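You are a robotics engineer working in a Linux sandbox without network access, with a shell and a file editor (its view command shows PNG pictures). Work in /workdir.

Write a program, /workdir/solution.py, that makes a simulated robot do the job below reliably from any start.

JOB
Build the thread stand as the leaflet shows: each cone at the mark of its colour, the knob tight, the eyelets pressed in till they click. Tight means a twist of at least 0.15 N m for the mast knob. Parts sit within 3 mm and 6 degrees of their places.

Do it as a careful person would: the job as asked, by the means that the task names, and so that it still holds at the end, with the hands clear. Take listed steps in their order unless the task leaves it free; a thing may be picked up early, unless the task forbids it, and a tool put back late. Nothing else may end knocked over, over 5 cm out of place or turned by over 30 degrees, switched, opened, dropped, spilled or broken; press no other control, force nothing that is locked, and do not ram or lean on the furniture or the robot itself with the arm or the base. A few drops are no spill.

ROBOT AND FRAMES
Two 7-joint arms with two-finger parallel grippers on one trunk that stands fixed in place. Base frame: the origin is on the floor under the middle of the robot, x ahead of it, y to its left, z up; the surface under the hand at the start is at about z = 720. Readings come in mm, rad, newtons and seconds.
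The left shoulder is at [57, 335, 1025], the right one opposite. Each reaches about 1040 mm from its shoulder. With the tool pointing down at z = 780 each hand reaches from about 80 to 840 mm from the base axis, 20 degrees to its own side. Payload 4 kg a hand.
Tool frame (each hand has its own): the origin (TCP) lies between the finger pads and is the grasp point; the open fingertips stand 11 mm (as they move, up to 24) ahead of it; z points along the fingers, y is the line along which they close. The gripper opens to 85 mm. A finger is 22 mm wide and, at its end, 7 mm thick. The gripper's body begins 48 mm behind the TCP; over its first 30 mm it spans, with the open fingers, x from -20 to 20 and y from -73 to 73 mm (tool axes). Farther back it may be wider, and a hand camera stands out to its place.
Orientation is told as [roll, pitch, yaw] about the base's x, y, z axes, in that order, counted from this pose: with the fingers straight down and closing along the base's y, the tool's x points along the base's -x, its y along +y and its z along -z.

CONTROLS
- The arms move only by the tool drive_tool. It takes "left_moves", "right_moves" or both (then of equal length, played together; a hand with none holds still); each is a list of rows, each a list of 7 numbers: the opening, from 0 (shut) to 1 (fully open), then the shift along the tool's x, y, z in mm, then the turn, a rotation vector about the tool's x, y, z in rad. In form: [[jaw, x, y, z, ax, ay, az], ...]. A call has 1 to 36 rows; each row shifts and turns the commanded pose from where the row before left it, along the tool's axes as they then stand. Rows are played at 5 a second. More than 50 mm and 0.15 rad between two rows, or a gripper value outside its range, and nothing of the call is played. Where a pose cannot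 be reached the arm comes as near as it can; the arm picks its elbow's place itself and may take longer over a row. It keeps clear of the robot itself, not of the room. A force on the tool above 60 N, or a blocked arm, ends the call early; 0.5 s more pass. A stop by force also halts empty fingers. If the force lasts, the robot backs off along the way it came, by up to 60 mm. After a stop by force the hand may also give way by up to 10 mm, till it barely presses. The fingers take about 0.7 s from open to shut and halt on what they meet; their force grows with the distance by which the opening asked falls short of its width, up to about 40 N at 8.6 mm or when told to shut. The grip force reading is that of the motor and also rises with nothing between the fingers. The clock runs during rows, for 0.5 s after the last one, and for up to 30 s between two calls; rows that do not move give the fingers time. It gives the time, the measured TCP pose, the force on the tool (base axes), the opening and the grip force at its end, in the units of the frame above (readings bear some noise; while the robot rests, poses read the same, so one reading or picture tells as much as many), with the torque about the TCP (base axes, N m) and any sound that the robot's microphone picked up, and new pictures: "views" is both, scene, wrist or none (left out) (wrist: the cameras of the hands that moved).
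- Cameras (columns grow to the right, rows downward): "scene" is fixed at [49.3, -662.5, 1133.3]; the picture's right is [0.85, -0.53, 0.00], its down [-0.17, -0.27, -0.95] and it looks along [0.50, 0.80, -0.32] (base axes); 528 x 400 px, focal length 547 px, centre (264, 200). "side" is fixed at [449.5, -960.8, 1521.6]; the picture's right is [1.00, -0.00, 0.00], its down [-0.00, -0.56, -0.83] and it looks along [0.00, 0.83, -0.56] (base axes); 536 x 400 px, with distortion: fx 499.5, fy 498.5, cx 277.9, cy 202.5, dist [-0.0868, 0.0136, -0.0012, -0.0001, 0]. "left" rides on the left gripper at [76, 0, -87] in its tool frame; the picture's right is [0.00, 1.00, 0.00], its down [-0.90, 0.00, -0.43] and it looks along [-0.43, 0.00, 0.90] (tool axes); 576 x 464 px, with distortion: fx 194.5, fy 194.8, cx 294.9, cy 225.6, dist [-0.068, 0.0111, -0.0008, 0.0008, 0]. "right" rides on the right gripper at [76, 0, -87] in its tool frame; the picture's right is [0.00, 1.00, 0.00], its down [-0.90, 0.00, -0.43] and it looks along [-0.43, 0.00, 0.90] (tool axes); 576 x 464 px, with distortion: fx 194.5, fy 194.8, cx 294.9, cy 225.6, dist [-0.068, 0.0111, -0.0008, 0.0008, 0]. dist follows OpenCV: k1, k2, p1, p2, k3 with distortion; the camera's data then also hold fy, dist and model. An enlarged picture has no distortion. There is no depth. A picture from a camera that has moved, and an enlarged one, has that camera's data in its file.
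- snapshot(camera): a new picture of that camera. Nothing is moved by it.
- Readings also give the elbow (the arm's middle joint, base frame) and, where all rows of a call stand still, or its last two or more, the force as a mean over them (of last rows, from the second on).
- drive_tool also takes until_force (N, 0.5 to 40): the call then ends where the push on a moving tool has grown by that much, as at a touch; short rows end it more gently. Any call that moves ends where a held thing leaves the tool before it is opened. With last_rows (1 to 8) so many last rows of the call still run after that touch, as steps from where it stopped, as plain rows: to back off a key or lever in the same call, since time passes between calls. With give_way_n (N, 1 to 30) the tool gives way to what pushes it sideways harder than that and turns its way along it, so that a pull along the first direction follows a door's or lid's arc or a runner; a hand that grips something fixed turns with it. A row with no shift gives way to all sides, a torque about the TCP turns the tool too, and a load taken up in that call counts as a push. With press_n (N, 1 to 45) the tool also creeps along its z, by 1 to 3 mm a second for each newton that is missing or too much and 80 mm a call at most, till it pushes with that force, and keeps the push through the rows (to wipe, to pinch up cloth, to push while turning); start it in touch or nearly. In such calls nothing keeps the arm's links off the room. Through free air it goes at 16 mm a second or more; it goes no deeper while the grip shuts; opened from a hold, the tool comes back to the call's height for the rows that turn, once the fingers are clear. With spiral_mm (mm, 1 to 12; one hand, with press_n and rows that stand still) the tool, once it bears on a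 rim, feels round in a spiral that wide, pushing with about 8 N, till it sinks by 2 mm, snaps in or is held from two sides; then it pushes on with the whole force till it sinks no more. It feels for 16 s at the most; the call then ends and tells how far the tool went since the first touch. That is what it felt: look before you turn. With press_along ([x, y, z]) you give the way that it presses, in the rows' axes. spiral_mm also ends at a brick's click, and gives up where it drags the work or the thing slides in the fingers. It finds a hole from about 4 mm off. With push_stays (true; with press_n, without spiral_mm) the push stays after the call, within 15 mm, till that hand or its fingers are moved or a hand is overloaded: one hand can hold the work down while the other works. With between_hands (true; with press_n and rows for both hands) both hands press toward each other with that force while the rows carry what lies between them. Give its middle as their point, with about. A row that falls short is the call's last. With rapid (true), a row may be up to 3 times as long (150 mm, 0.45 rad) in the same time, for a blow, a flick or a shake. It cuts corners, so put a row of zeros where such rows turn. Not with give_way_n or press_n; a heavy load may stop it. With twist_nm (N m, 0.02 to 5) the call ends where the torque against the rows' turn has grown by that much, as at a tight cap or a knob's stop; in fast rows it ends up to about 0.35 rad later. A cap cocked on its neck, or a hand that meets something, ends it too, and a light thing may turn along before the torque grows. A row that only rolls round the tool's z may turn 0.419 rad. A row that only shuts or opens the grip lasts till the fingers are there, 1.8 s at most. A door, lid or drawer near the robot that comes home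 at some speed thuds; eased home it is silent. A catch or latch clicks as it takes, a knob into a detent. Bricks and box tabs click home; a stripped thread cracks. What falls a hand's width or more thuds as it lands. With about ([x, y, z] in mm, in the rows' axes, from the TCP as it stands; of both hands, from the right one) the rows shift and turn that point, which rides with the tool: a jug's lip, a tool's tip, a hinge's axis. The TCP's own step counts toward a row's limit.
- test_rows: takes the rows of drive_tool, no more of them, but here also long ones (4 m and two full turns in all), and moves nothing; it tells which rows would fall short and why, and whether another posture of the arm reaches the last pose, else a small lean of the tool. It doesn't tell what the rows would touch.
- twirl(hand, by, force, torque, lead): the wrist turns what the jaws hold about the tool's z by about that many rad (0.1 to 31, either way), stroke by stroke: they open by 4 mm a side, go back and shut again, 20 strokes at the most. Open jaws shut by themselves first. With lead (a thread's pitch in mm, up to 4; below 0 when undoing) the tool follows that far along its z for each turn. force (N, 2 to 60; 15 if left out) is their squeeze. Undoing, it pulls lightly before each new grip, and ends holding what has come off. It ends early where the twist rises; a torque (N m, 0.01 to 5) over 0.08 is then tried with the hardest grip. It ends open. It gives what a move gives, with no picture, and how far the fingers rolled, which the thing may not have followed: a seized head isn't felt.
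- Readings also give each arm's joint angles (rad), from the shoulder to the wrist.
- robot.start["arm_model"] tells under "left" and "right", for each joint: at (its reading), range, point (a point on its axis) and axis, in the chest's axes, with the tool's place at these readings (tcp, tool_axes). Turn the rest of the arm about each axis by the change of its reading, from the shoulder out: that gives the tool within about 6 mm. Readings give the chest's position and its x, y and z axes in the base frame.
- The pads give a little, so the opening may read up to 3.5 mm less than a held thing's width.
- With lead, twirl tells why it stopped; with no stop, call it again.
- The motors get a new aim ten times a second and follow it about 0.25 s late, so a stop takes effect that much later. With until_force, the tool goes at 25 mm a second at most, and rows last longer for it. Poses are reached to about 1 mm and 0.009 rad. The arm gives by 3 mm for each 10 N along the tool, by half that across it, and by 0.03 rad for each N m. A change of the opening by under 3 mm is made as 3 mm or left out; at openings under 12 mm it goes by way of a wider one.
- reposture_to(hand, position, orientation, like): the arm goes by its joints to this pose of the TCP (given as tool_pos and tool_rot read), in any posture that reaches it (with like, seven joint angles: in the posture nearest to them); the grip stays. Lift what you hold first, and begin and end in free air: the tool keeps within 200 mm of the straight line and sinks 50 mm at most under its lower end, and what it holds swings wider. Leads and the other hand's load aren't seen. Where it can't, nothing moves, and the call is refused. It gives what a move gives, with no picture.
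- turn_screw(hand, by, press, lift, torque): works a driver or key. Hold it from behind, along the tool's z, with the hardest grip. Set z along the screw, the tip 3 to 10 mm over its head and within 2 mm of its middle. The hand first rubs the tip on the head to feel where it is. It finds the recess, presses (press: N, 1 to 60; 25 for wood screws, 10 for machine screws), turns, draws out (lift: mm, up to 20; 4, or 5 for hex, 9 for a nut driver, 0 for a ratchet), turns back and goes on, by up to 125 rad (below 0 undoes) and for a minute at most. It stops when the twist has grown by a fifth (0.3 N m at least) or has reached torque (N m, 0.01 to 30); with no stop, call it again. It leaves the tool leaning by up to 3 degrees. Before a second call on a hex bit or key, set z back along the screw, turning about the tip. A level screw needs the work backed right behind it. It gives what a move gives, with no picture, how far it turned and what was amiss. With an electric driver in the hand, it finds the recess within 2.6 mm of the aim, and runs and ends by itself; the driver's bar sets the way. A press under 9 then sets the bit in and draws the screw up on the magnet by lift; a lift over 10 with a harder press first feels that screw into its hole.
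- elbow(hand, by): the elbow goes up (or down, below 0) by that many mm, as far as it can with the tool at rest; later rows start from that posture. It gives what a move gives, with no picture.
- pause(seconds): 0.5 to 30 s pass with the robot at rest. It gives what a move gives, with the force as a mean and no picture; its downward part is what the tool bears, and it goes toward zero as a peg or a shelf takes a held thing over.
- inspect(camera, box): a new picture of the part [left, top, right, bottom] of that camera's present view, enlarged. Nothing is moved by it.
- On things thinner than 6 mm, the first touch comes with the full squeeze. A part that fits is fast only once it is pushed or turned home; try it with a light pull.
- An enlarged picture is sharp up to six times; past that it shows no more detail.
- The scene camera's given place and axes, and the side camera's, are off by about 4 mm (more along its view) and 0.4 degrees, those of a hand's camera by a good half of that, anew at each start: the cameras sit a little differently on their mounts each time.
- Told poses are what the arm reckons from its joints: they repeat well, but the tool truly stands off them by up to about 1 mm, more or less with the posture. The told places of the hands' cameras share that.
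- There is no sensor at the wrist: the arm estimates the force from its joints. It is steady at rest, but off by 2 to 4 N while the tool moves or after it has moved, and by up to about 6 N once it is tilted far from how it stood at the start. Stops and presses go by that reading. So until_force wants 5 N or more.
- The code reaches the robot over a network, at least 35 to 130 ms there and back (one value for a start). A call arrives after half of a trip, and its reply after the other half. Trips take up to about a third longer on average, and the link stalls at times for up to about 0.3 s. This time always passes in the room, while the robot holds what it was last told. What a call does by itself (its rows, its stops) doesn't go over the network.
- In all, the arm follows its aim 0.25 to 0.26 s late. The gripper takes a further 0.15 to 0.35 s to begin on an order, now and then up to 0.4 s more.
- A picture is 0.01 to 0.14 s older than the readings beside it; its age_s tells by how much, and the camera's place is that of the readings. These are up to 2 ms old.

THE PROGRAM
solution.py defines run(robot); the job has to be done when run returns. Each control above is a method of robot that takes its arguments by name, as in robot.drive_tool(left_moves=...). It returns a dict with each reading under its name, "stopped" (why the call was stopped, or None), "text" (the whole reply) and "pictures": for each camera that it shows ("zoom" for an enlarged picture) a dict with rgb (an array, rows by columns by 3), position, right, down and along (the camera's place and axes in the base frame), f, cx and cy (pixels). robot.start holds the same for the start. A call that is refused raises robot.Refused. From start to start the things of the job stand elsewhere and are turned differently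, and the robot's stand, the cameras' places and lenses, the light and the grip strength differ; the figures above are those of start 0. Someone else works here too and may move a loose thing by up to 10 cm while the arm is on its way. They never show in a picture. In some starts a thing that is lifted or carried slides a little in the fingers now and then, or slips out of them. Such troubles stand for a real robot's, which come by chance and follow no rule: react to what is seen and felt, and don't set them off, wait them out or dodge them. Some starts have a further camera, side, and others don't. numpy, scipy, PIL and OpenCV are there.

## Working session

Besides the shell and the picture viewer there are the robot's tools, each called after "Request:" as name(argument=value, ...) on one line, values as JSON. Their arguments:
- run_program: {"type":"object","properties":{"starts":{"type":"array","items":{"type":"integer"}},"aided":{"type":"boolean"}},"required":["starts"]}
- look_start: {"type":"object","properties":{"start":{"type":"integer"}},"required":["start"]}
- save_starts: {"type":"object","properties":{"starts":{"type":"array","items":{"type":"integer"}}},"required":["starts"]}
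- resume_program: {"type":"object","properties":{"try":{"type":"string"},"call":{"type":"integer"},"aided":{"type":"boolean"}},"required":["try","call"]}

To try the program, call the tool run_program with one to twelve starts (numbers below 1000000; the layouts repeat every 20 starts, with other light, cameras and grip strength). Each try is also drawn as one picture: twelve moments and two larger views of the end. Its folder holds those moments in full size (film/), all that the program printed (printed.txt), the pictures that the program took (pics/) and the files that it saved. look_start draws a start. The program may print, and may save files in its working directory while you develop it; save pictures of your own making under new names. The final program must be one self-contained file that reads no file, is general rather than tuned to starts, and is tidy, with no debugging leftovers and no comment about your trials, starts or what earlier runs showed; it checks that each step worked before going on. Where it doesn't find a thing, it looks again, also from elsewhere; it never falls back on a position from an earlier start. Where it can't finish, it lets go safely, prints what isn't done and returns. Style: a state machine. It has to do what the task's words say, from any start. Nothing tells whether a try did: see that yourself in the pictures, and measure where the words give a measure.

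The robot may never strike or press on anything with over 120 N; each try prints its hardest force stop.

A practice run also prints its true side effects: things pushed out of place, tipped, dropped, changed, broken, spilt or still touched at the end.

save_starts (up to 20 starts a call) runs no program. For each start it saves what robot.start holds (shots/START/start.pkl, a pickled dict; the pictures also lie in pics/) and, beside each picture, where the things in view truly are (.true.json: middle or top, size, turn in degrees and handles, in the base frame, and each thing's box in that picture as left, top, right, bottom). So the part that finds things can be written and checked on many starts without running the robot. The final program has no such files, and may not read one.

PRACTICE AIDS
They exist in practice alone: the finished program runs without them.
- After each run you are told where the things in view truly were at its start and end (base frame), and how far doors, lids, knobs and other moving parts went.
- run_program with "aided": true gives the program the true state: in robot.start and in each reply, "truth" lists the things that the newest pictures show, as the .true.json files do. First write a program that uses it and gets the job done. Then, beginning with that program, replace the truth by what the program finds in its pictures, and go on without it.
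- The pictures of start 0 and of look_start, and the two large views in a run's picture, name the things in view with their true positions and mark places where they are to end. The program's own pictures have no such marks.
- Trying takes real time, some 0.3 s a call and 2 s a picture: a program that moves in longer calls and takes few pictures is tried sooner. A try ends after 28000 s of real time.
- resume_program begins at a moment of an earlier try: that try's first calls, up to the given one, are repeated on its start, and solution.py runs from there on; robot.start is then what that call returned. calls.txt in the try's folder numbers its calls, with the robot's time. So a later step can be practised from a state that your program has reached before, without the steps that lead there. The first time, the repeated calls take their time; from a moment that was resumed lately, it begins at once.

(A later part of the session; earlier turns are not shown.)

```bash
cd /workdir/dev; cat p7_plan.py; sed -n 1,250p p8_job.py
```

```text
# ---------------------------------------------------------------- grips and routes

CLEARANCE = 20.0
CRUISING_HEIGHT = 125.0
FINGER_ROOM = 13.0
GENTLE, STEEPEST = deg(25), deg(62)
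LEANS = deg([0, -18, 18, -36, 36])
# How far aside a part is offered at each try, in the direction that the camera judges worst.
RETRIES = (0.0, 1.8, -1.8, 3.4, -3.4)


class Move:
    """How a part gets somewhere.

    grasp is the tool's pose in the part's axes, and seat the part's last pose in the axes of
    its host, or in the base frame if it is to rest on the table. rest is a way in which it can
    be put on the table with this grasp. A rough move only frees a part from a tight place; its
    span is what the fingers then have between them, 0 if they are shut and drag it.
    """

    def __init__(self, hand, thing, grasp, seat, host=None, entry=0.0, gap=15.0, rest=Pose(), span=None):
        self.hand, self.thing, self.grasp, self.rest = hand, thing, grasp, rest
        self.seat, self.host, self.entry, self.gap = seat, host, entry, gap
        self.rough, self.span = span is not None, thing.kind.width if span is None else span
        self.swings, self.misses = False, 0

    @property
    def target(self):
        return self.host.pose @ self.seat if self.host else self.seat

    @property
    def axis(self):
        return self.target.R[:, 2] if self.host else UP

    def over(self, height):
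        """The tool's pose that has the held part at a height over its seat; after a miss, a little aside."""
        tool = self.target.moved(self.axis * height) @ self.hand.hold.inverse()
        return tool.moved(np.cross(tool.R[:, 1], self.axis) * RETRIES[self.misses])

    @property
    def height(self):
        """How high over its seat the held part is."""
        return float((self.hand.held.p - self.target.p) @ self.axis)


def grasp_from_above(kind, yaw, lean):
    """The tool's pose in the axes of an upright part, leaning about the line of closing."""
    pivot = finger_length(kind.width) - 6
    tips = Pose.tool((0, 0, kind.grip - pivot + 11 * abs(np.sin(lean))), yaw)
    return tips @ Pose(R=turn((0, lean, 0))) @ Pose((0, 0, -pivot))


def fingertips(kind, tool):
    """The height of the lower corner of the fingertips that hold a kind of part."""
    tip = finger_length(kind.width)
    return tool([(-11, 0, tip), (11, 0, tip)])[:, 2].min()


def fall(kind, pose, grasp):
    """How high over a resting pose a part has to be let go for the fingertips to clear the table."""
    return max(0.0, pose(kind.corners)[:, 2].min() + 0.7 - fingertips(kind, pose @ grasp))


def grasp_aslant(kind, yaw, lean, first, last):
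    """The grasp at a steep lean that covers most of a part in two poses. Onto its side, the part may fall a little."""
    tip = finger_length(kind.width)
    band = np.linspace(kind.grip - tip, min(kind.height, kind.grip), 15)[:, None] * UP
    middle = Pose.tool(band.mean(0), yaw) @ Pose(R=turn((0, lean, 0)))
    best = (-np.inf, None)
    for depth, side in itertools.product(np.arange(-2.0, 13.0), np.arange(-8.0, 9.0, 2.0)):
        tool = middle @ Pose((side, 0, depth - tip))
        height = fall(kind, last, tool)
        if not fall(kind, first, tool) and height <= (12 if 0.1 < last.tilt < 2 < first.tilt else 0):
            x, _, z = tool.inverse()(band).T
            merit = np.mean((np.abs(x) < 10) & (z < tip - 1)) + 0.01 * (depth - abs(side))
            if merit > 0.28:
                best = max(best, (merit - height / 4, tool), key=lambda entry: entry[0])
    return best[1]


@functools.lru_cache
def grasps_between(kind, first, last):
    """The grasps that can hold a part in both of two resting poses."""
    grasps = []
    for yaw, lean in itertools.product((0, np.pi), deg(range(-165, 181, 15))):
        tool = Pose.tool((0, 0, 0), yaw) @ Pose(R=turn((0, lean, 0)))
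        if min((first @ tool).tilt, (last @ tool).tilt) > np.pi - STEEPEST:
            grasps.append(grasp_aslant(kind, yaw, lean, first, last))
    return [grasp for grasp in grasps if grasp]


def can_take(hand, kind, rest, pose, solids):
    """Whether a hand could take a resting part with a grasp that brings it nearer to upright, or keeps it so."""
    return any(strain(hand, pose @ grasp, 60.0, kind.width + FINGER_ROOM, solids) < (110 if rest.tilt < 0.1 else 190)
               for better in kind.rests if better.tilt < max(rest.tilt - 0.5, 0.1)
               for grasp in grasps_between(kind, rest, better))


def holds_on(thing):
    """Level tool poses all round the middle of a resting part and, if it is long, round places near its ends."""
    kind = thing.kind
    reach = max(kind.height / 2 - 14, 0) * (abs(thing.pose.R[2, 2]) < 0.7)
    return [Pose.tool(thing.pose(kind.middle + UP * along), yaw)
            for along in {0, reach, -reach} for yaw in np.arange(0, 6.2, deg(15))]


def leaning(level, lean, span):
    """The tool's pose that leans from a level one and has the lower edge of its fingertips at that height."""
    return level.raised(11 * abs(np.sin(lean))) @ Pose(R=turn((0, lean, 0))) @ Pose((0, 0, -finger_length(span)))


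def clear_rise(kind, pose, tool):
    """How far the open hand has to rise from its grip to be over a part."""
    return pose(kind.corners)[:, 2].max() - fingertips(kind, tool) + 5


def lean_of(tool):
    """The turn, in its own axes, that took a tool away from pointing straight down."""
    return turn_vector(Pose.tool(tool.p, tool.yaw).R.T @ tool.R)


def gentle(lean):
    """As much of a lean as the hand keeps on its way."""
    return lean * GENTLE / max(np.linalg.norm(lean), GENTLE)


def strain(hand, tool, rise, opening, solids):
    """How awkward it is to bring the open hand down to a pose from a height; inf if it cannot be done."""
    lean = np.pi - tool.tilt
    if lean > STEEPEST:
        return np.inf
    slack = min(hand.arm.slack(tool), hand.arm.slack(tool.raised(rise)))
    wind = np.degrees(np.pi - abs(np.pi - hand.arm.winding(tool)) - 0.6 * max(0, lean - deg(16)))
    wrist, astray = tool((0, 0, -WRIST_LENGTH)), 0.0
    if lean > GENTLE:
        # The wrist keeps off the trunk, the other arm and the table's far ends, and can straighten on its way up.
        astray = max(0, abs(wrist[1]) - 380)
        eased = Pose.tool(tool.p, tool.yaw).raised(CRUISING_HEIGHT) @ Pose(R=turn(gentle(lean_of(tool))))
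        slack = min(slack, wrist[0] - 210, hand.side * wrist[1] + 200, hand.arm.slack(eased))
    if slack < 0 or wind < 14:
        return np.inf
    points = tool(hand_shape(round(opening))[1])
    low, high = points.min(0) - 14, points.max(0) + 14
    # Points under a solid have passed it on their way down.
    gaps = np.array([14] + [solid.gap(np.maximum(points, (-np.inf, -np.inf, solid.low[2] + 1)), 14)
                            for solid in solids if np.all(solid.low < high) and np.all(solid.high > low)])
    if gaps.min() < -0.5:
        return np.inf
    across = max(0, -hand.side * tool.p[1] - 100)
    balks = sum(balk.raised(tool.p[2] - balk.p[2]).distance(tool) < 40 for balk in hand.balks)
    return (max(0, 30 - slack) ** 2 / 30 + max(0, 40 - wind) ** 2 / 15 + ((14 - gaps) ** 2).sum() / 2
            + across / 3 + astray / 2 + 80 * balks + 2 * np.degrees(lean))


def best_grip(hands, kind, grasps, starts, ends, rise, solids, run=1):
    """The easiest way to take a part from one of its starts to one of its ends.

    A part that is to be turned at its end needs a run of neighbouring ends within reach.
    Gives the cost, the hand, the grasp and the numbers of the start and the end.
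    """
    opening, best = kind.width + FINGER_ROOM, (np.inf, None, None, 0, 0)
    body, fingers = solids_of(kind.model, Pose()), hand_shape(round(opening))[1]
    for grasp in grasps:
        height = fall(kind, ends[0], grasp) if ends[0].tilt > GENTLE else 0.0
        picks, puts = [start @ grasp for start in starts], [(end @ grasp).raised(height) for end in ends]
        leaning = sum(2 * np.degrees(np.pi - max(tool.tilt for tool in tools)) for tools in (picks, puts))
        if leaning > best[0] or gap(body, grasp(fingers), 1.0) < 0:
            continue
        for hand in hands:
            first = np.array([strain(hand, tool, clear_rise(kind, start, tool) + 10, opening, solids)
                              for start, tool in zip(starts, picks)])
            if first.min() >= best[0]:
                continue
            last = np.array([strain(hand, tool, max(rise, clear_rise(kind, end, tool)), opening, solids)
                             + 8 * (1 - np.cos(tool.yaw)) for end, tool in zip(ends, puts)])
            last = np.max([np.roll(last, k - run // 2) for k in range(run)], axis=0)
            turning = np.subtract.outer(*[[hand.arm.winding(tool) for tool in tools] for tools in (picks, puts)])
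            costs = first[:, None] + last + np.abs(turning) + 10 * height
            i, j = np.unravel_index(costs.argmin(), costs.shape)
            if costs[i, j] < best[0]:
                best = (costs[i, j], hand, grasp, i, j)
    return best


def route(hand, goal, solids):
    """Poses that lead from the hand's aim to a goal, up, across and down, clear of the solids."""
    arm, start = hand.arm, hand.aim
    points = hand_shape(round(hand.opening))[1]
    if hand.load:
        points = np.vstack([points, hand.hold(hand.load.kind.skin)])
    stride = 18.0 if hand.load else 28.0
    ends = [(pose.p[:2], gap(solids, pose(points), CLEARANCE)) for pose in (start, goal)]
    # A stop is a place, the wrist's winding and the tool's lean.
    first, last = (np.r_[pose.p, arm.winding(pose), lean_of(pose)] for pose in (start, goal))

    def pose_at(stop):
        pose = Pose.tool(stop[:3], arm.bearing(stop) + hand.side * stop[3]) @ Pose(R=turn(stop[4:]))
        return pose.raised(min(arm.headroom(pose), 0))

    def aloft(stop, level):
        eased, straight = (np.r_[stop[:2], level, stop[3], gentle(stop[4:]) * share] for share in (1, 0))
        return straight if arm.slack(pose_at(eased)) < min(arm.slack(pose_at(straight)) - 2, 30) else eased

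    def path(level, inward):
        a, b = aloft(first, level), aloft(last, level)
        bends = [np.r_[min(stop[0], max(a[0], b[0]) - inward), stop[1:]] for stop in (a, b) if inward]
        stops, poses = [first, a, *bends, b, last], []
        for here, there in zip(stops, stops[1:]):
            change = there - here
            swing = abs(change[3]) + np.linalg.norm(change[4:])
            count = int(np.ceil(max(np.linalg.norm(change[:3]) / stride, swing / 0.1) - 1e-6))
            even = np.arange(1, count + 1) / max(count, 1)
            poses += [pose_at(here + change * t) for t in even - 0.4 * np.sin(2 * np.pi * even) / (2 * np.pi)]
        return poses[:-1] + [goal]

    def clear(pose, clearance, widening):
        need = min([clearance] + [room + widening * np.linalg.norm(pose.p[:2] - end) for end, room in ends])
        return arm.slack(pose) > -1 and gap(solids, pose(points), CLEARANCE) >= need - 1.5

    lowest = max(start.p[2], goal.p[2])
    if np.linalg.norm((goal.p - start.p)[:2]) > 120:
        lowest = max(lowest, TABLE + CRUISING_HEIGHT + start.p[2] - start(points)[:, 2].min())
    choices = sorted(itertools.product(range(0, 330, 30), (0, 100, 200, 300)), key=lambda c: c[0] + 0.8 * c[1])
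    for margins, (rise, inward) in itertools.product(((CLEARANCE, 0.25), (CLEARANCE, 0), (10, 0), (3, 0)), choices):
        poses = path(lowest + rise, inward)
        if all(clear(pose, *margins) for pose in poses[:-1]):
            return poses
    raise Trouble(f"no clear way for the {hand.name} hand")


# ---------------------------------------------------------------- the job

SEEN = 0.55
PLACE_TOLERANCE = 3.0
KNOB_TWIST = 0.3
EYELET_PUSHES = (24.0, 30.0, 36.0)
MOST_TROUBLES, MOST_DETOURS = 8, 8


class Step:
    """One part of the leaflet: its kind, the step whose part it goes on, and its seat on that part.

    entry is the height over the seat at which it first meets its host, and gap how much
    higher it is held to be lined up. thing is the part once it is there.
    """

    def __init__(self, kind, host, seat, entry, gap=15.0):
        self.kind, self.host, self.seat, self.entry, self.gap = kind, host, seat, entry, gap
        self.thing, self.done = None, False
        self.troubles, self.detours, self.sought = 0, 0, []

    @property
    def target(self):
        return self.host.thing.pose @ self.seat


def leaflet_steps(base, colours, guide_arm):
    footing = Step(base.kind, None, Pose(), 0)
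    footing.thing = base
    on_pad = PLATE + PAD_HEIGHT
    steps = [Step(PAD, footing, Pose((0, y, PLATE)), SPINDLE_TOP - PLATE) for y in ROWS]
    steps += [Step(kind, footing, Pose((0, y, on_pad)), SPINDLE_TOP - on_pad)
              for kind, y in zip([HOLDER] * 3 + [CONES[colour] for colour in colours], ROWS * 2)]
    lower = Step(LOWER_MAST, footing, Pose((SOCKET_X, 0, PLATE)), SOCKET_TOP - PLATE, 25)
    coupler = Step(COUPLER, lower, Pose((0, 0, 89.5)), 30.5, 35)
    upper = Step(UPPER_MAST, coupler, Pose((0, 0, 34.3)), 29.7)
    arm = Step(guide_arm, upper, Pose((0, 0, 110)), 31.5, 12)
    # Until the knob is tight, the guide arm sags on the mast.
    knob = Step(KNOB, arm, Pose((0.3, 0, 20), turn((0, deg(1.5), 0))), 11.5, 12)
    return steps + [lower, coupler, upper, arm, knob] + [Step(EYELET, arm, Pose((-SOCKET_X, y, 0.8)), 9.2) for y in ROWS]


class Screwing:
    """The hand on the knob: its angle about the screw, between first and last, and the knob's height."""

    def __init__(self, move):
        hand = self.hand = move.hand
        self.seat = hand.pose @ hand.seen.inverse() @ move.target
        self.grasp, self.regrasp = hand.hold.inverse(), move.grasp
        self.angle = self.middle = (move.target.inverse() @ hand.held).yaw
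        self.height = min(move.height, THREAD_START)
        self.first, self.last = self.limit(0.05), self.limit(-0.05)
        if self.first - self.last < 0.6:
            raise Trouble("there is no room to turn the knob")

    def tool(self, angle):
        return self.seat @ Pose.upright(UP * max(self.height, 0), angle) @ self.grasp

    def limit(self, step):
        arm, angle = self.hand.arm, self.angle
        while True:
            tool = self.tool(angle + step)
            if arm.slack(tool) < -2 or np.sign(step) * arm.side * (arm.winding(tool) - np.pi) > deg(160):
                return angle
            angle += step

    def swing_to(self, end):
        """Opens the fingers and turns them round the knob."""
        self.hand.open_to(KNOB.width + 15)
        self.grasp = self.regrasp
        angles = np.linspace(self.angle, end, int(abs(end - self.angle) / 0.4) + 2)
        self.hand.go([self.tool(angle) for angle in angles])
        self.angle = end

    def make_room(self):
        """At the end of a stroke, opens the fingers, turns back and grips again."""
        if self.height < -2.5 * THREAD_PITCH:
            raise Trouble("the knob does not get tight")
        if self.angle - self.last < 0.07:
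            self.swing_to(self.first)
            self.hand.open_to(KNOB.width - 12)
            if not -5 < self.hand.opening - KNOB.width < 4:
                raise Trouble("the knob is not in the fingers")

    def turn_to(self, end, step, **options):
        """Turns clockwise and follows the thread down; gives the reason if it was stopped."""
        start, height, poses = self.angle, self.height, []
        for angle in np.linspace(start, end, int((start - end) / step) + 2)[1:]:
            self.height = height - (start - angle) * THREAD_PITCH / (2 * np.pi)
            poses.append(self.tool(angle))
        stopped = self.hand.follow(poses, **options)
        reached = (self.seat.inverse() @ self.hand.aim @ self.grasp.inverse()).yaw
        self.angle = (start + end) / 2 + wrap(reached - (start + end) / 2)
        self.height = height - (start - self.angle) * THREAD_PITCH / (2 * np.pi)
        return stopped


class Job:
    """The state machine. Each state is a method that does its piece of work and gives the next state."""

    def __init__(self, robot):
        readings = dict(robot.start)
        self.robot = robot
        self.hands = [Hand(robot, name, readings) for name in SIDE]
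        self.scene = Scene()
        self.uncalibrated, self.overview = list(self.hands), []
        self.colours, self.steps = THREADS, []
        self.step = self.move = self.screwing = self.missing = None
        self.troubles, self.reviews = 0, 0
        # Why the job was given up, and the states that then end it, each taking over if the one before fails.
        self.verdict, self.ways_out = None, [self.recover, self.abandon, self.report]

    @property
    def enough(self):
        """The share of a part's outline that has to show; less is asked after each trouble."""
        return SEEN - 0.02 * self.step.troubles

    def run(self):
        state = self.wake
        while state:
            try:
                state = state()
            except (Trouble, self.robot.Refused) as trouble:
                state = self.after_trouble(trouble)

    def after_trouble(self, trouble):
        tally = self.step or self
        tally.troubles += 1
        if isinstance(trouble, Dropped):
            self.move.thing.land(self.move.hand.held)
        elif self.move:
            self.move.hand.balks.append(self.move.hand.pose)
        if not self.verdict and tally.troubles <= MOST_TROUBLES:
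            return self.recover
        self.verdict = self.verdict or str(trouble)
        return self.ways_out.pop(0)

    # -- getting to know the table

    def wake(self):
        for hand in self.hands:
            here = hand.pose.p
            hand.follow([Pose.tool((*here[:2], max(here[2], 1040)), 0), Pose.tool(hand.rest.p, 0)])
            hand.unwind(hand.rest)
        return self.find_base

    def find_base(self):
        scene, views = self.scene, []
        scene.things.clear()
        for x, y in ((450, 60), (560, 120), (380, -60)):
            for hand in self.uncalibrated or self.hands:
                self.travel(hand, hand.camera_over(vec(x, hand.side * y), 1030, hand.side * deg(80)))
                views.append(hand.look())
                chart = Chart(views, (250, -350), (850, 350))
                for colours in itertools.permutations(THREADS):
                    kind = base_kind(colours)
                    for merit, pose in scene.spot(chart, kind, turns_of(kind, 0, deg(42)), tries=1):
                        if merit > FOUND:
                            self.colours, scene.base = colours, scene.add(kind, pose)
                            return self.calibrate if self.uncalibrated else self.survey
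        raise Trouble("the base was not found")

    def calibrate(self):
        """Finds how one hand's camera truly sits, from four views of the base."""
        hand, base, views, mounts = self.uncalibrated[0], self.scene.base, [], []
        for yaw, height in ((110, 980), (200, 880), (110, 850), (20, 880)):
            self.travel(hand, hand.arm.within_reach(Pose.tool(base.pose((-35, 0, height - TABLE)), hand.side * deg(yaw))))
            views.append(hand.look(base.points))
            mounts.append((hand.pose.inverse() @ views[-1].told).p)
            if refit(views[-1:], base.kind, base.pose, on_table(base.kind, base.pose), 12, [])[1] < 0.3:
                raise Trouble("the base is not where it was")
        hand.lens.mount.p = (mounts[1] + mounts[3]) / 2
        pose, support = fit(views, base.kind.model, base.pose, on_table(base.kind, base.pose), 8.0, lens=hand.lens)
        if support < 0.55:
            hand.lens.error = Pose()
            raise Trouble("the views of the base do not agree")
        base.pose = pose
        self.uncalibrated.remove(hand)
        self.overview += self.look_round(hand)
        return self.calibrate if self.uncalibrated else self.survey

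    def survey(self):
        """Finds the table's edges, the leaflet, the rack and the loose parts."""
        scene = self.scene
        views, self.overview = self.overview or [v for hand in self.hands for v in self.look_round(hand)], []
        chart = self.table_chart(views)
        scene.room = Thing(ROOM, likeliest(chart.guesses(ROOM, turns_of(ROOM, 0, deg(6), deg(1)), 1), ROOM))
        scene.add(LEAFLET, likeliest(chart.guesses(LEAFLET, turns_of(LEAFLET, 0, deg(9), deg(1.5)), 1), LEAFLET))
        scene.rack = scene.add(RACK, likeliest(scene.spot(chart, rack_with(RACK_PLACES), turns_of(RACK), tries=4), RACK))
        for kind, place in RACK_PLACES:
            scene.add(kind, scene.rack.pose @ Pose(place), scene.rack)
        guide_arm = guide_arm_kind(self.colours)
        wanted = [guide_arm, *CONES.values(), PAD, PAD, PAD, HOLDER, HOLDER, HOLDER, KNOB, COUPLER]
        for again in (False, True):
            if again and wanted:
                chart = self.table_chart([v for hand in self.hands for v in self.look_round(hand, 50.0)])
            for kind in dict.fromkeys(wanted):
                for merit, pose in scene.spot(chart, kind, turns_of(kind), tries=wanted.count(kind) + 3):
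                    if merit > FOUND and kind in wanted and scene.has_room(kind, pose, scene.solids()):
                        scene.add(kind, pose)
                        wanted.remove(kind)
        if wanted:
            raise Trouble(f"the {wanted[0].name} was not found")
        self.steps = leaflet_steps(scene.base, self.colours, guide_arm)
        return self.choose

    # -- fetching one part

    def choose(self):
        """Plans the next part's way. Parts of one shape belong to one step of the leaflet and go on in any order."""
        if self.missing:
            return self.search
        waiting = [step for step in self.steps if not step.done]
        if not waiting:
            return self.review
        waiting = [step for step in waiting if step.kind.is_shaped_like(waiting[0].kind)]
        planners = (self.plan_to_seat, self.plan_to_table, self.plan_to_pinch, self.plan_to_drag)
        for planner, step in itertools.product(planners, waiting):
            cost, move, start = min((planner(step, thing) for thing in self.parts_for(step)), key=lambda plan: plan[0])
            if move:
                self.step, self.move, move.thing.pose = step, move, start
                move.swings = step.kind.period > np.pi or start.tilt > deg(25)
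                return self.approach
        step, parts = waiting[0], self.parts_for(waiting[0])
        self.step, self.move, self.missing = step, None, parts[step.troubles % len(parts)]
        raise Trouble(f"the {step.kind.name} cannot be reached")

    def parts_for(self, step):
        placed = [other.thing for other in self.steps]
        return [step.thing] if step.thing else [t for t in self.scene.things if t.kind is step.kind and t not in placed]

    def plan_to_seat(self, step, thing):
        """The cost of the easiest move that takes a part to its seat, that move, and the part's pose at its start."""
        kind = thing.kind
        starts = [thing.pose @ same for same in kind.symmetries if (thing.pose @ same).tilt < deg(25)]
        spins = [same for same in kind.symmetries if same.tilt < 1]
        yaws = (0, np.pi) if kind.period > np.pi else (0,)
        grasps = [grasp_from_above(kind, yaw, deg(lean)) for lean in (0, -8, 8, -16, 16, -24, 24) for yaw in yaws]
        if not starts:
            return np.inf, None, None
        ends = [step.target @ spin for spin in spins]
        cost, hand, grasp, i, j = best_grip(self.hands, kind, grasps, starts, ends, step.entry + step.gap,
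                                            self.scene.obstacles(thing), 7 if kind is KNOB else 1)
        if cost == np.inf:
            return cost, None, None
        if step.thing:
            i = int(np.argmin([start.distance(ends[j]) for start in starts]))
        move = Move(hand, thing, spins[j] @ grasp, step.seat, step.host.thing, step.entry, step.gap)
```

```bash
cd /workdir/dev; sed -n 251,520p p8_job.py
```

```text
        return cost, move, starts[i] @ spins[j].inverse()

    def plan_to_table(self, step, thing):
        """Like plan_to_seat, for a move to a free place.

        A lying part is stood up or, failing that, laid where it can be stood up from. A standing
        part is put where both hands reach it.
        """
        kind, pose, best = thing.kind, thing.pose, (np.inf, None, None)
        if thing is step.thing or step.detours >= MOST_DETOURS:
            return best
        if not kind.period and 0.1 < pose.tilt < 3:
            pose = pose @ Pose.upright((0, 0, 0), np.arctan2(pose.R[2, 1], pose.R[2, 0]))
        starts = [pose @ same for same in kind.symmetries if abs((pose @ same).R[2, 1]) < 0.25]
        stands = any(start.tilt < deg(25) for start in starts)
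        places = self.scene.free_places(thing, thing.middle * (1, 0, 1) if stands else thing.middle)
        solids, sides = self.scene.obstacles(thing), {round(start.R[2, 0], 1): start for start in starts}.values()
        for rest in kind.rests[:1] if stands else sorted(kind.rests, key=lambda rest: rest.tilt):
            extra = 4 * (1 + step.detours) * np.degrees(rest.tilt)
            ends = self.scene.layings(thing, rest, places) if extra < best[0] else []
            if stands or rest.tilt > 0.1:
                ends = [end for end in ends
                        if sum(can_take(hand, kind, rest, end, solids) for hand in self.hands) > stands]
            for side in (side for side in sides if ends and rest.tilt < side.tilt + 0.5):
                alike = [start for start in starts if np.linalg.norm(start.R[2] - side.R[2]) < 0.15]
                grasps = grasps_between(kind, side, rest)
                cost, hand, grasp, i, j = best_grip(self.hands, kind, grasps, alike, ends, 15.0, solids)
                if cost + extra < best[0]:
                    height = fall(kind, rest, grasp)
                    move = Move(hand, thing, grasp, ends[j].raised(height), rest=rest.raised(height))
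                    best = (cost + extra, move, alike[i])
        return best

    def plan_to_pinch(self, step, thing):
        """Like plan_to_seat, for lifting a part out of a tight place in whatever way the fingers get round it."""
        best, skin, solids = (np.inf, None, None), thing.pose(thing.kind.skin), self.scene.obstacles()
        rest = thing.pose.moved(-vec(*thing.middle[:2], skin[:, 2].min()))
        for level in holds_on(thing) if step.detours < MOST_DETOURS and thing is not step.thing else []:
            x, y, z = level.inverse()(skin).T
            y, z = y[np.abs(x) < 14], z[np.abs(x) < 14]
            for hand, lean, depth in itertools.product(self.hands, LEANS, (0.9, 0.55) if np.ptp(y) < 62 else ()):
                tips = level @ Pose((0, (y.min() + y.max()) / 2, z.min() + min(depth * np.ptp(z), 40)))
                tool = leaning(tips, lean, np.ptp(y))
                cost = strain(hand, tool, 60.0, np.ptp(y) + FINGER_ROOM, solids) + 3 * np.ptp(y) - 400 * depth
                if cost < best[0]:
                    move = Move(hand, thing, thing.pose.inverse() @ tool, thing.pose, rest=rest, span=np.ptp(y))
                    best = (cost, move, thing.pose)
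        return best

    def plan_to_drag(self, step, thing):
        """Like plan_to_seat, for drawing a part that cannot roll into the open with the shut fingertips."""
        best, skin, solids = (np.inf, None, None), thing.pose(thing.kind.skin), self.scene.obstacles(thing)
        if thing.host or not thing.kind.period or step.detours >= MOST_DETOURS:
            return best
        ways, room = self.scene.free_ways(thing), self.scene.room_round(thing)
        for level, hand, lean in itertools.product(holds_on(thing), self.hands, LEANS):
            top = skin[np.linalg.norm((skin - level.p)[:, :2], axis=1) < 14, 2].max()
            tool = leaning(level.raised(top - level.p[2]) @ Pose((-8 * np.sign(lean), 0, 0)), lean, 0)
            first = strain(hand, tool, 40.0, 0, solids)
            gains = np.minimum(room(level.p + ways), 70) - room(level.p) - np.linalg.norm(ways, axis=1) / 20
            for k in np.argsort(-gains)[:4]:
                if gains[k] > 3 and first - 10 * gains[k] < best[0]:
                    cost = max(strain(hand, tool.moved(ways[k] * share), 40.0, 0, solids) for share in (0, 0.3, 0.6, 1))
                    if cost - 10 * gains[k] < best[0]:
                        move = Move(hand, thing, thing.pose.inverse() @ tool, thing.pose.moved(ways[k]), span=0)
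                        best = (cost - 10 * gains[k], move, thing.pose)
        return best

    def approach(self):
        move, scene = self.move, self.scene
        hand, thing, kind = move.hand, move.thing, move.thing.kind
        tool = thing.pose @ move.grasp
        rise = min(clear_rise(kind, thing.pose, tool) + 17, hand.arm.headroom(tool))
        hand.open_to(move.span + FINGER_ROOM if move.span else 0)
        self.travel(hand, tool.raised(rise))
        view = hand.look(thing.points, 14)
        pose, support = refit([view], kind, thing.pose, on_table(kind, thing.pose), 12, scene.solids(thing))
        if support < self.enough:
            raise Trouble(f"the {kind.name} is not where it was")
        shift, thing.pose = np.linalg.norm(pose.p - thing.pose.p), pose
        self.missing = self.moved_neighbour(hand.look(), thing)
        return self.choose if self.missing or shift > 6 else self.grip if move.span else self.drag

    def moved_neighbour(self, view, thing):
        """A loose part near another that the view does not show at its place, and that was not yet sought."""
        for other in self.scene.things:
            loose = other.host is None and other.kind.width and other not in [thing, *self.step.sought]
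            if loose and view.scale(other.pose.p) > 0.6 and np.linalg.norm(other.pose.p - thing.pose.p) < 220:
                solids, ways = self.scene.solids(other), on_table(other.kind, other.pose, 2.0)
                if shown(view, other.kind, other.pose, solids) > 0.7:
                    if fit([view], other.kind.model, other.pose, ways, 4.0, solids)[1] < 0.3:
                        self.step.sought.append(other)
                        return other
        return None

    def drag(self):
        move, hand = self.move, self.move.hand
        tool = move.thing.pose @ move.grasp
        way = [tool.raised(hand.seen.p[2] - tool.p[2]), tool.raised(-5)]
        hand.follow([pose @ hand.bias.inverse() for pose in way], 2.5, until_force=7)
        hand.shift(UP * -2)
        hand.shift((move.target.p - move.thing.pose.p) * (1, 1, 0), 4.0, until_force=25)
        hand.rise(40.0)
        self.step.detours += 1
        self.missing = move.thing
        return self.choose

    def grip(self):
        move = self.move
        hand, thing, kind = move.hand, move.thing, move.thing.kind
        tool = thing.pose @ move.grasp
        way = [tool.raised(hand.seen.p[2] - tool.p[2]), tool.raised(3)]
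        if hand.follow([pose @ hand.bias.inverse() for pose in way], 5.0, until_force=7):
            raise Trouble(f"the hand met something over the {kind.name}")
        hand.settle(tool, within=0.8)
        hand.open_to(0 if move.rough else kind.width - 12)
        hand.pause()
        if not (6 if move.rough else kind.width - 5) < hand.opening < move.span + 4:
            raise Trouble(f"the {kind.name} is not in the fingers")
        # The fingers centre and square the part; along them it stays where it was.
        off = hand.seen.inverse() @ thing.pose @ move.grasp
        hand.hold = Pose(off.p * (1, 0, 1), turn(turn_vector(off.R) * (0, 1, 0))) @ move.grasp.inverse()
        hand.load, hand.span = thing, hand.opening
        if thing is self.step.thing:
            return self.fasten
        thing.put(hand.held)
        hand.rise(SPINDLE_TOP)
        return self.set_down if move.rough else self.carry

    def carry(self):
        move, hand = self.move, self.move.hand
        goal = move.over(move.entry + move.gap)
        if move.host and move.host.kind is UPPER_MAST:
            # From straight above, the guide arm would hide the mast.
            goal = goal.moved(vec(0, 40 * hand.side))
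        self.travel(hand, goal)
        return self.line_up

    def line_up(self):
        move, hand = self.move, self.move.hand
        for _ in range(3):
            self.check_hold()
            if move.host and not self.sight(hand, move.host):
                return self.follow_base
            goal = move.over(move.entry + move.gap)
            if hand.seen.distance(goal) < 6:
                break
            hand.settle(goal, hand.hold.p, 2.0)
        return self.insert

    def follow_base(self):
        """The part's host is not where it was: looks whether the base has been moved."""
        base, before = self.scene.base, self.scene.base.pose
        if self.scene.follow_up(self.table_chart([self.move.hand.look()]), base) and base.pose.distance(before) > 10:
            return self.carry
        self.missing = base
        raise Trouble(f"the {self.move.host.kind.name} is not where it was")

    def insert(self):
        move, hand, kind = self.move, self.move.hand, self.move.thing.kind
        if not hand.follow([move.over(move.entry + 3) @ hand.bias.inverse()], 5.0, until_force=7):
            hand.settle(move.over(move.entry + 3), hand.hold.p, 0.4 if move.host else 1.5)
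        if not move.host:
            hand.shift(UP * (-2 - move.height), 1.5, until_force=7)
            return self.let_go
        return self.lower

    def lower(self):
        """Slides the part down to its seat; where it catches on the way, it is wiggled free."""
        move, hand, kind = self.move, self.move.hand, self.move.thing.kind
        # A pad is let go just over the plate, where the palm is still clear of the spindle.
        top, end = move.height, {PAD: 1.5, KNOB: THREAD_START - 2, EYELET: 0.5}.get(kind, -3.0)
        depths = [*np.arange(1.0, min(top - end, 9)), top - end]
        hand.follow([hand.aim.moved(-move.axis * depth) for depth in depths], 2.5, until_force=7)
        self.step.thing = move.thing
        hand.pause()
        if kind is EYELET:
            self.sight(hand, move.host)
        if move.height < max(end, 0) + 3 or (kind is KNOB and self.is_fast()):
            move.thing.put(hand.held, move.host)
            return self.fasten
        if top - move.height < 1.5:
            return self.try_again
        pressed = hand.aim.moved(-move.axis * 1.5)
        hand.follow([pressed.moved(aside) for aside in circle(1.0, 0, count=8)] + [pressed])
        hand.pause()
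        hand.aim = hand.pose
        return self.lower

    def try_again(self):
        """The part stands on a rim: it is lifted and lined up anew."""
        move, self.step.thing = self.move, None
        move.hand.shift(move.axis * (move.entry + move.gap - move.height), 8.0)
        if move.misses + 1 == len(RETRIES):
            raise Trouble(f"the {move.thing.kind.name} does not go in")
        move.misses += 1
        return self.line_up

    def fasten(self):
        if self.step.kind is KNOB:
            self.screwing = Screwing(self.move)
            return self.run_down
        return self.press if self.step.kind is EYELET else self.let_go

    def run_down(self):
        """Turns the knob by one stroke of the wrist, or till it meets the guide arm."""
        screwing = self.screwing
        screwing.make_room()
        if screwing.turn_to(screwing.last, 0.4 if screwing.height > 1.6 * THREAD_PITCH else 0.11, twist_nm=0.25):
            return self.tighten
        return self.run_down

    def tighten(self):
        """Turns the knob on in small steps till the twist on the resting hand is enough."""
        screwing, move, twists = self.screwing, self.move, []
        while len(twists) < (15 if screwing.height < THREAD_PITCH else 4) or np.mean(twists[-4:]) > 0.15:
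            move.hand.pause()
            twists.append(move.hand.torque @ move.axis)
            if len(twists) >= 3 and min(twists[-3:]) >= KNOB_TWIST:
                move.thing.put(move.target, move.host)
                screwing.swing_to(screwing.middle)
                return self.let_go
            if twists[-1] < KNOB_TWIST:
                screwing.make_room()
                screwing.turn_to(screwing.angle - 0.06, 0.1)
        return self.run_down

    def press(self):
        """Presses the eyelet home, harder each time till it is fast."""
        move, hand = self.move, self.move.hand
        rest = hand.aim.moved(-move.axis * max(move.height, 0))
        for force in EYELET_PUSHES:
            self.push(rest, force)
            hand.follow([rest], 5.0)
            if self.is_fast():
                move.thing.put(move.target, move.host)
                return self.let_go
        raise Trouble("the eyelet does not go home")

    def push(self, rest, force):
        """Goes down from a pose, as the mast and the arm give, till the held part bears a force."""
        hand, axis, depth = self.move.hand, self.move.axis, 0.0
        for _ in range(9):
            short = force - hand.force @ axis
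            if short < 1.5:
                return
            depth += np.clip(0.55 * short, 2, 12)
            if hand.follow([rest.moved(-axis * depth)], 3.0):
                return
            hand.pause()

    def is_fast(self):
        """Tries the held part with a light pull: whether the guide arm comes along."""
        move, hand, arm = self.move, self.move.hand, self.move.host
        hand.pause()
        self.sight(hand, arm)
        rest, before, seat = hand.aim, hand.seen, move.target.p
        fast = bool(hand.shift(move.axis * 6, 1.5, until_force=9))
        if not fast:
            view = hand.look(arm.points, 12)
            move.thing.pose = hand.held
            ways = leeway((0, 0, 0), (0.02, 0.02, 0.02), lever=arm.pose.p - seat)
            stayed, came = (fit([view], arm.kind.model, pose, ways, 3.0, self.scene.solids(arm))[1]
                            for pose in (arm.pose, hand.seen @ before.inverse() @ arm.pose))
            fast = came > stayed
        hand.follow([rest], 2.0)
        return fast

    def let_go(self):
        move, hand = self.move, self.move.hand
```

```bash
cd /workdir/dev; sed -n 521,800p p8_job.py
```

```text
        thing, kind = move.thing, move.thing.kind
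        if not move.host:
            thing.land(Pose(hand.held.p, move.target.R))
            self.step.detours += 1
            self.missing = thing if move.rough else self.missing
        hand.open_to(move.span + FINGER_ROOM)
        hand.rise(max(clear_rise(kind, thing.pose, hand.aim), move.entry if kind.period > np.pi else 0) + 17)
        return self.finish if self.verdict else self.check if move.host else self.choose

    def check(self):
        """Looks whether the part stays at its place with the hand off it."""
        step, self.step.thing = self.step, None
        if not self.seated(self.move.hand, self.move.thing):
            raise Trouble(f"the {step.kind.name} is not at its place")
        step.done = True
        for hand in self.hands:
            hand.balks.clear()
        return self.choose

    def seated(self, hand, thing):
        """Looks whether a part is at the present step's place, and notes it there if so."""
        step, kind, base = self.step, thing.kind, self.scene.base
        host = step.host.thing
        if kind in (KNOB, EYELET):
            self.sight(hand, host)
        place = base.pose @ SAGGING_ARM if host.kind is UPPER_MAST else step.target
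        sway = 0.5 if host is base else 3.0
        view = hand.look(place(kind.corners), 14)
        ways = leeway((sway, sway, 2), (0.01 * sway, 0.01 * sway, 0.02 if kind.period else 0))
        for height in (0, THREAD_START) if kind is KNOB else (0,):
            pose, support = refit([view], kind, place.raised(height), ways, 4 * sway, self.scene.solids(thing))
            high = pose.p[2] - place.p[2]
            if support >= self.enough and abs(high - height) <= PLACE_TOLERANCE:
                thing.put(pose.raised(0 if kind is KNOB else -high), host)
                step.thing = thing
                return True
        return False

    # -- when something is amiss

    def recover(self):
        """Gets the hands empty and clear."""
        for hand in self.hands:
            hand.aim = hand.pose
            if hand.load and not any(hand.load is step.thing for step in self.steps):
                return self.set_down
            if hand.pose.distance(hand.rest) > 15:
                self.withdraw(hand)
        if self.verdict:
            return self.report
        if not self.steps:
            return self.find_base
        self.missing = self.missing or (self.move and self.move.thing)
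        return self.choose

    def withdraw(self, hand):
        """Takes a hand to its rest; by its joints, from high up, if it cannot get there in straight lines."""
        near = [self.move.thing] if self.move else []
        hand.open_to(max([hand.opening] + [thing.kind.width for thing in near]) + FINGER_ROOM)
        hand.rise(50.0)
        try:
            hand.go(route(hand, hand.rest, self.scene.obstacles(*near)))
        except Trouble:
            hand.rise(hand.rest.p[2] + 60 - hand.aim.p[2])
        hand.unwind(hand.rest)

    def set_down(self):
        """Plans to put the held part on a free place of the table."""
        move, scene = self.move, self.scene
        hand, thing, solids = move.hand, move.thing, scene.obstacles(move.thing)
        hand.rise(min(SPINDLE_TOP, max(move.entry + move.gap - move.height, 0)))
        thing.put(hand.held)
        places = [place for place in scene.free_places(thing, thing.middle)
                  if np.linalg.norm((place - move.target.p)[:2]) > 60]
        ends = scene.layings(thing, move.rest, places)
        costs = [strain(hand, end @ move.grasp, 40.0, move.span + FINGER_ROOM, solids) for end in ends]
        if min(costs, default=np.inf) == np.inf:
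            return self.abandon
        move.seat, move.host, move.entry, move.gap, move.misses = ends[int(np.argmin(costs))], None, 0.0, 25.0, 0
        return self.carry

    def abandon(self):
        """The last resort: lowers a held part where it is till it touches, and lets go."""
        for hand in self.hands:
            if hand.load:
                thing, hand.aim = hand.load, hand.pose
                hand.shift(UP * (TABLE - 2 - hand.held(thing.kind.corners)[:, 2].min()), 5.0, until_force=7)
                thing.put(hand.held)
                hand.open_to(hand.opening + FINGER_ROOM)
                hand.rise(thing.kind.height + 20)
        return self.recover

    def search(self):
        """Looks for a part at its seat, then round the place where it was last known, and then all over the table."""
        thing, step = self.missing, self.step
        place = vec(*thing.middle[:2], TABLE)
        if thing is step.thing:
            step.thing, step.done = None, False
        if thing.kind is step.kind and np.linalg.norm((step.target.p - place)[:2]) < 80:
            hand = self.nearest_hand(place)
            if self.hover(hand, step.target.p, step.target.p[2] + thing.kind.height + 45) and self.seated(hand, thing):
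                step.done, self.missing = thing.kind not in (KNOB, EYELET), None
                return self.choose
        views = self.look_near(place)
        if not self.find(thing, Chart(views, place - 200, place + 200)):
            views += [view for hand in self.hands for view in self.look_round(hand, 15.0 * (step.troubles % 4))]
            # A part that is not needed yet is sought again when its turn comes.
            if not self.find(thing, self.table_chart(views)) and thing.kind is step.kind:
                raise Trouble(f"the {thing.kind.name} was not found")
        self.missing = None
        return self.choose

    def find(self, thing, chart):
        """Looks closely at the places where a chart may show a part; tells whether it is at one of them."""
        scene, kind = self.scene, thing.kind
        there = [anchor for anchor in (scene.base, scene.rack) if scene.follow_up(chart, anchor)]
        if thing is scene.base:
            return thing in there
        guesses, reach = self.guesses(thing, chart), np.linalg.norm(kind.corners - kind.middle, axis=1).max() + 15
        best = (0.0, None, None)
        for _ in range(4):
            if guesses and best[0] < 0.72:
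                guess = guesses[0]
                views = self.look_near(guess.middle, drum((reach, -20), (reach, 20)) + guess.middle)
                best = max(best, scene.identify(views, thing, guess), key=lambda entry: entry[0])
                guesses = [other for other in guesses if np.linalg.norm((other.middle - guess.middle)[:2]) > 20]
        if best[0] >= self.enough:
            thing.put(*best[1:])
        return best[0] >= self.enough

    def guesses(self, thing, chart):
        """Where a chart may show a part, the likeliest first: in the rack, on a spindle, or anywhere."""
        scene, kind = self.scene, thing.kind
        taken = [other.seat.p for other in scene.things if other.host is scene.rack and other is not thing]
        seats = [(scene.rack.pose @ Pose(place), scene.rack) for other, place in RACK_PLACES
                 if other is kind and all(np.linalg.norm(p - place) > 15 for p in taken)]
        seats += [(step.target, scene.base) for step in self.steps
                  if step.kind.is_shaped_like(kind) and step.host.thing is scene.base and not step.thing]
        found = [(fit(chart.views, kind.model, seat, on_table(kind, seat, 1.0), 4.0, scene.solids(thing))[1], seat, host)
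                 for seat, host in seats]
        for level, poses in itertools.product((0, PLATE, RACK_TOP), lies_of(kind)):
            poses = [pose.raised(level) for pose in poses]
            found += [(merit, pose, None) for merit, pose in scene.spot(chart, kind, poses, thing, tries=3)]
        found.sort(key=lambda entry: np.linalg.norm(entry[1].p - thing.pose.p) / 2000 - entry[0])
        return [Thing(kind, pose, host) for merit, pose, host in found if merit > 0.3]

    # -- the end

    def review(self):
        """Looks over the finished stand."""
        scene = self.scene
        self.reviews += 1
        views = self.look_near(scene.base.pose((-40, 0, 0)), np.vstack([step.thing.points for step in self.steps]))
        for step in self.steps if self.reviews < 3 else []:
            thing, solids = step.thing, scene.solids(step.thing)
            if max(shown(view, thing.kind, thing.pose, solids) for view in views) > 0.5:
                pose, support = refit(views, thing.kind, thing.pose, leeway((3, 3, 1), (0.03, 0.03, 0.03)), 12, solids)
                if support < 0.3:
                    self.step, self.missing = step, thing
                    return self.search
                thing.pose = pose
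        return self.finish

    def finish(self):
        for hand in self.hands:
            self.travel(hand, hand.rest)
        return self.report

    def report(self):
        undone = [step.kind.name for step in self.steps if not step.done] if self.steps else ["all parts"]
        if undone:
            print(f"Not finished, because {self.verdict}. Not in place: {', '.join(undone)}.")
        else:
            print("The thread stand is built.")

    # -- looking

    def nearest_hand(self, place):
        return min(self.hands, key=lambda hand: np.linalg.norm(hand.arm.shoulder - place))

    def hover(self, hand, place, height):
        """Brings the camera over a place, or as near to that as is clear; False if it cannot."""
        solids, body = self.scene.obstacles(), hand_shape(round(hand.opening))[1]
        for rise, yaw in itertools.product((0, 40, 80), (90, 40, 140)):
            tool = hand.camera_over(place, height + rise, hand.side * deg(yaw))
            if strain(hand, tool, 0, hand.opening, []) < np.inf and gap(solids, tool(body), CLEARANCE) >= CLEARANCE:
                self.travel(hand, tool)
                return True
        return False

    def look_round(self, hand, aside=0.0):
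        """Whole views of one hand's side of the table."""
        return [hand.look() for x, y in ((-170, 40), (-170, 260), (60, 260))
                if self.hover(hand, self.scene.base.pose.p + vec(x + aside, hand.side * (y + aside)), 960)]

    def look_near(self, place, points=None):
        """Enlarged views of the table round a place."""
        hand, middle = self.nearest_hand(place), self.scene.base.pose.p
        points = circle(160, 0, count=8) + place if points is None else points
        # The hand stays over the part of the table that was surveyed.
        place = np.clip(place, middle - (250, 290, 0), middle + (120, 290, 0))
        return [hand.look(points) for x, y in ((10, 60), (-90, 10), (-10, -70))
                if self.hover(hand, place + vec(x, hand.side * y), 960)]

    def table_chart(self, views):
        middle = self.scene.base.pose.p
        return Chart(views, middle - (380, 480, 0), middle + (380, 480, 0))

    def sight(self, hand, host):
        """Looks where the base, or a part of the swaying mast, is now; False if it is not there."""
        kind = host.kind
        if hand.load:
            hand.load.pose = hand.held
        if host is self.scene.base:
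            points, ways = block(118, 200, PLATE, SPINDLE_TOP, 10), on_table(kind, host.pose, 2.0)
        else:
            points = np.maximum(kind.corners, (-np.inf, -np.inf, kind.height - 60))
            lever = host.pose.p - self.scene.base.pose((SOCKET_X, 0, 80))
            ways = np.vstack([leeway((0, 0, 0), (0.02, 0.02, 0), lever=lever), leeway((1, 1, 0), (0.015, 0.015, 0.03))])
        view, solids = hand.look(host.pose(points), 12), self.scene.solids(host)
        if shown(view, kind, host.pose, solids) < 0.08:
            return True
        pose, support = refit([view], kind, host.pose, ways, 12, solids)
        if support >= self.enough:
            host.pose = pose
        return support >= self.enough

    def check_hold(self):
        """Looks how the part has shifted in the fingers: it may slide down, and swing if it hangs to one side."""
        move, hand, kind = self.move, self.move.hand, self.move.thing.kind
        view = hand.look(hand.held(kind.corners), 12)
        closing, pivot = view.tool.R[:, 1], view.tool((0, 0, 15))
        axes = np.column_stack([np.cross(closing, UP), closing, UP])

        def fitted(part):
            ways = leeway((0.3 * move.swings, 0.5, 3), (0.008, 0.04 * move.swings, 0.008), axes, part.p - pivot)
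            return fit([view], kind.shaded, part, ways, 4.0)

        part, support = fitted(hand.held)
        if support < 0.65:
            guesses = [(Pose(pivot, turn(closing * deg(swing))) @ hand.held.moved(-pivot)).raised(-slide)
                       for slide in range(0, 21, 2) for swing in (range(-30, 31, 4) if move.swings else [0])]
            guess = max(guesses, key=lambda pose: slide_to_match([view], kind.shaded, pose, 0.3)[0])
            shifted, better = fitted(guess)
            if better > support + 0.15:
                part, support = shifted, better
        if support >= 0.3:
            hand.hold = view.tool.inverse() @ part
        elif move.host:
            raise Trouble(f"the {kind.name} is askew in the fingers")

    # -- moving

    def travel(self, hand, goal):
        for other in self.hands:
            if other is not hand and other.aim.distance(other.rest) > 15:
                other.go(route(other, other.rest, self.scene.obstacles()))
        hand.go(route(hand, goal, self.scene.obstacles(hand.load)))


def likeliest(found, kind):
    if not found:
        raise Trouble(f"the {kind.name} was not found")
    return found[0][1]


def run(robot):
    Job(robot).run()
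```

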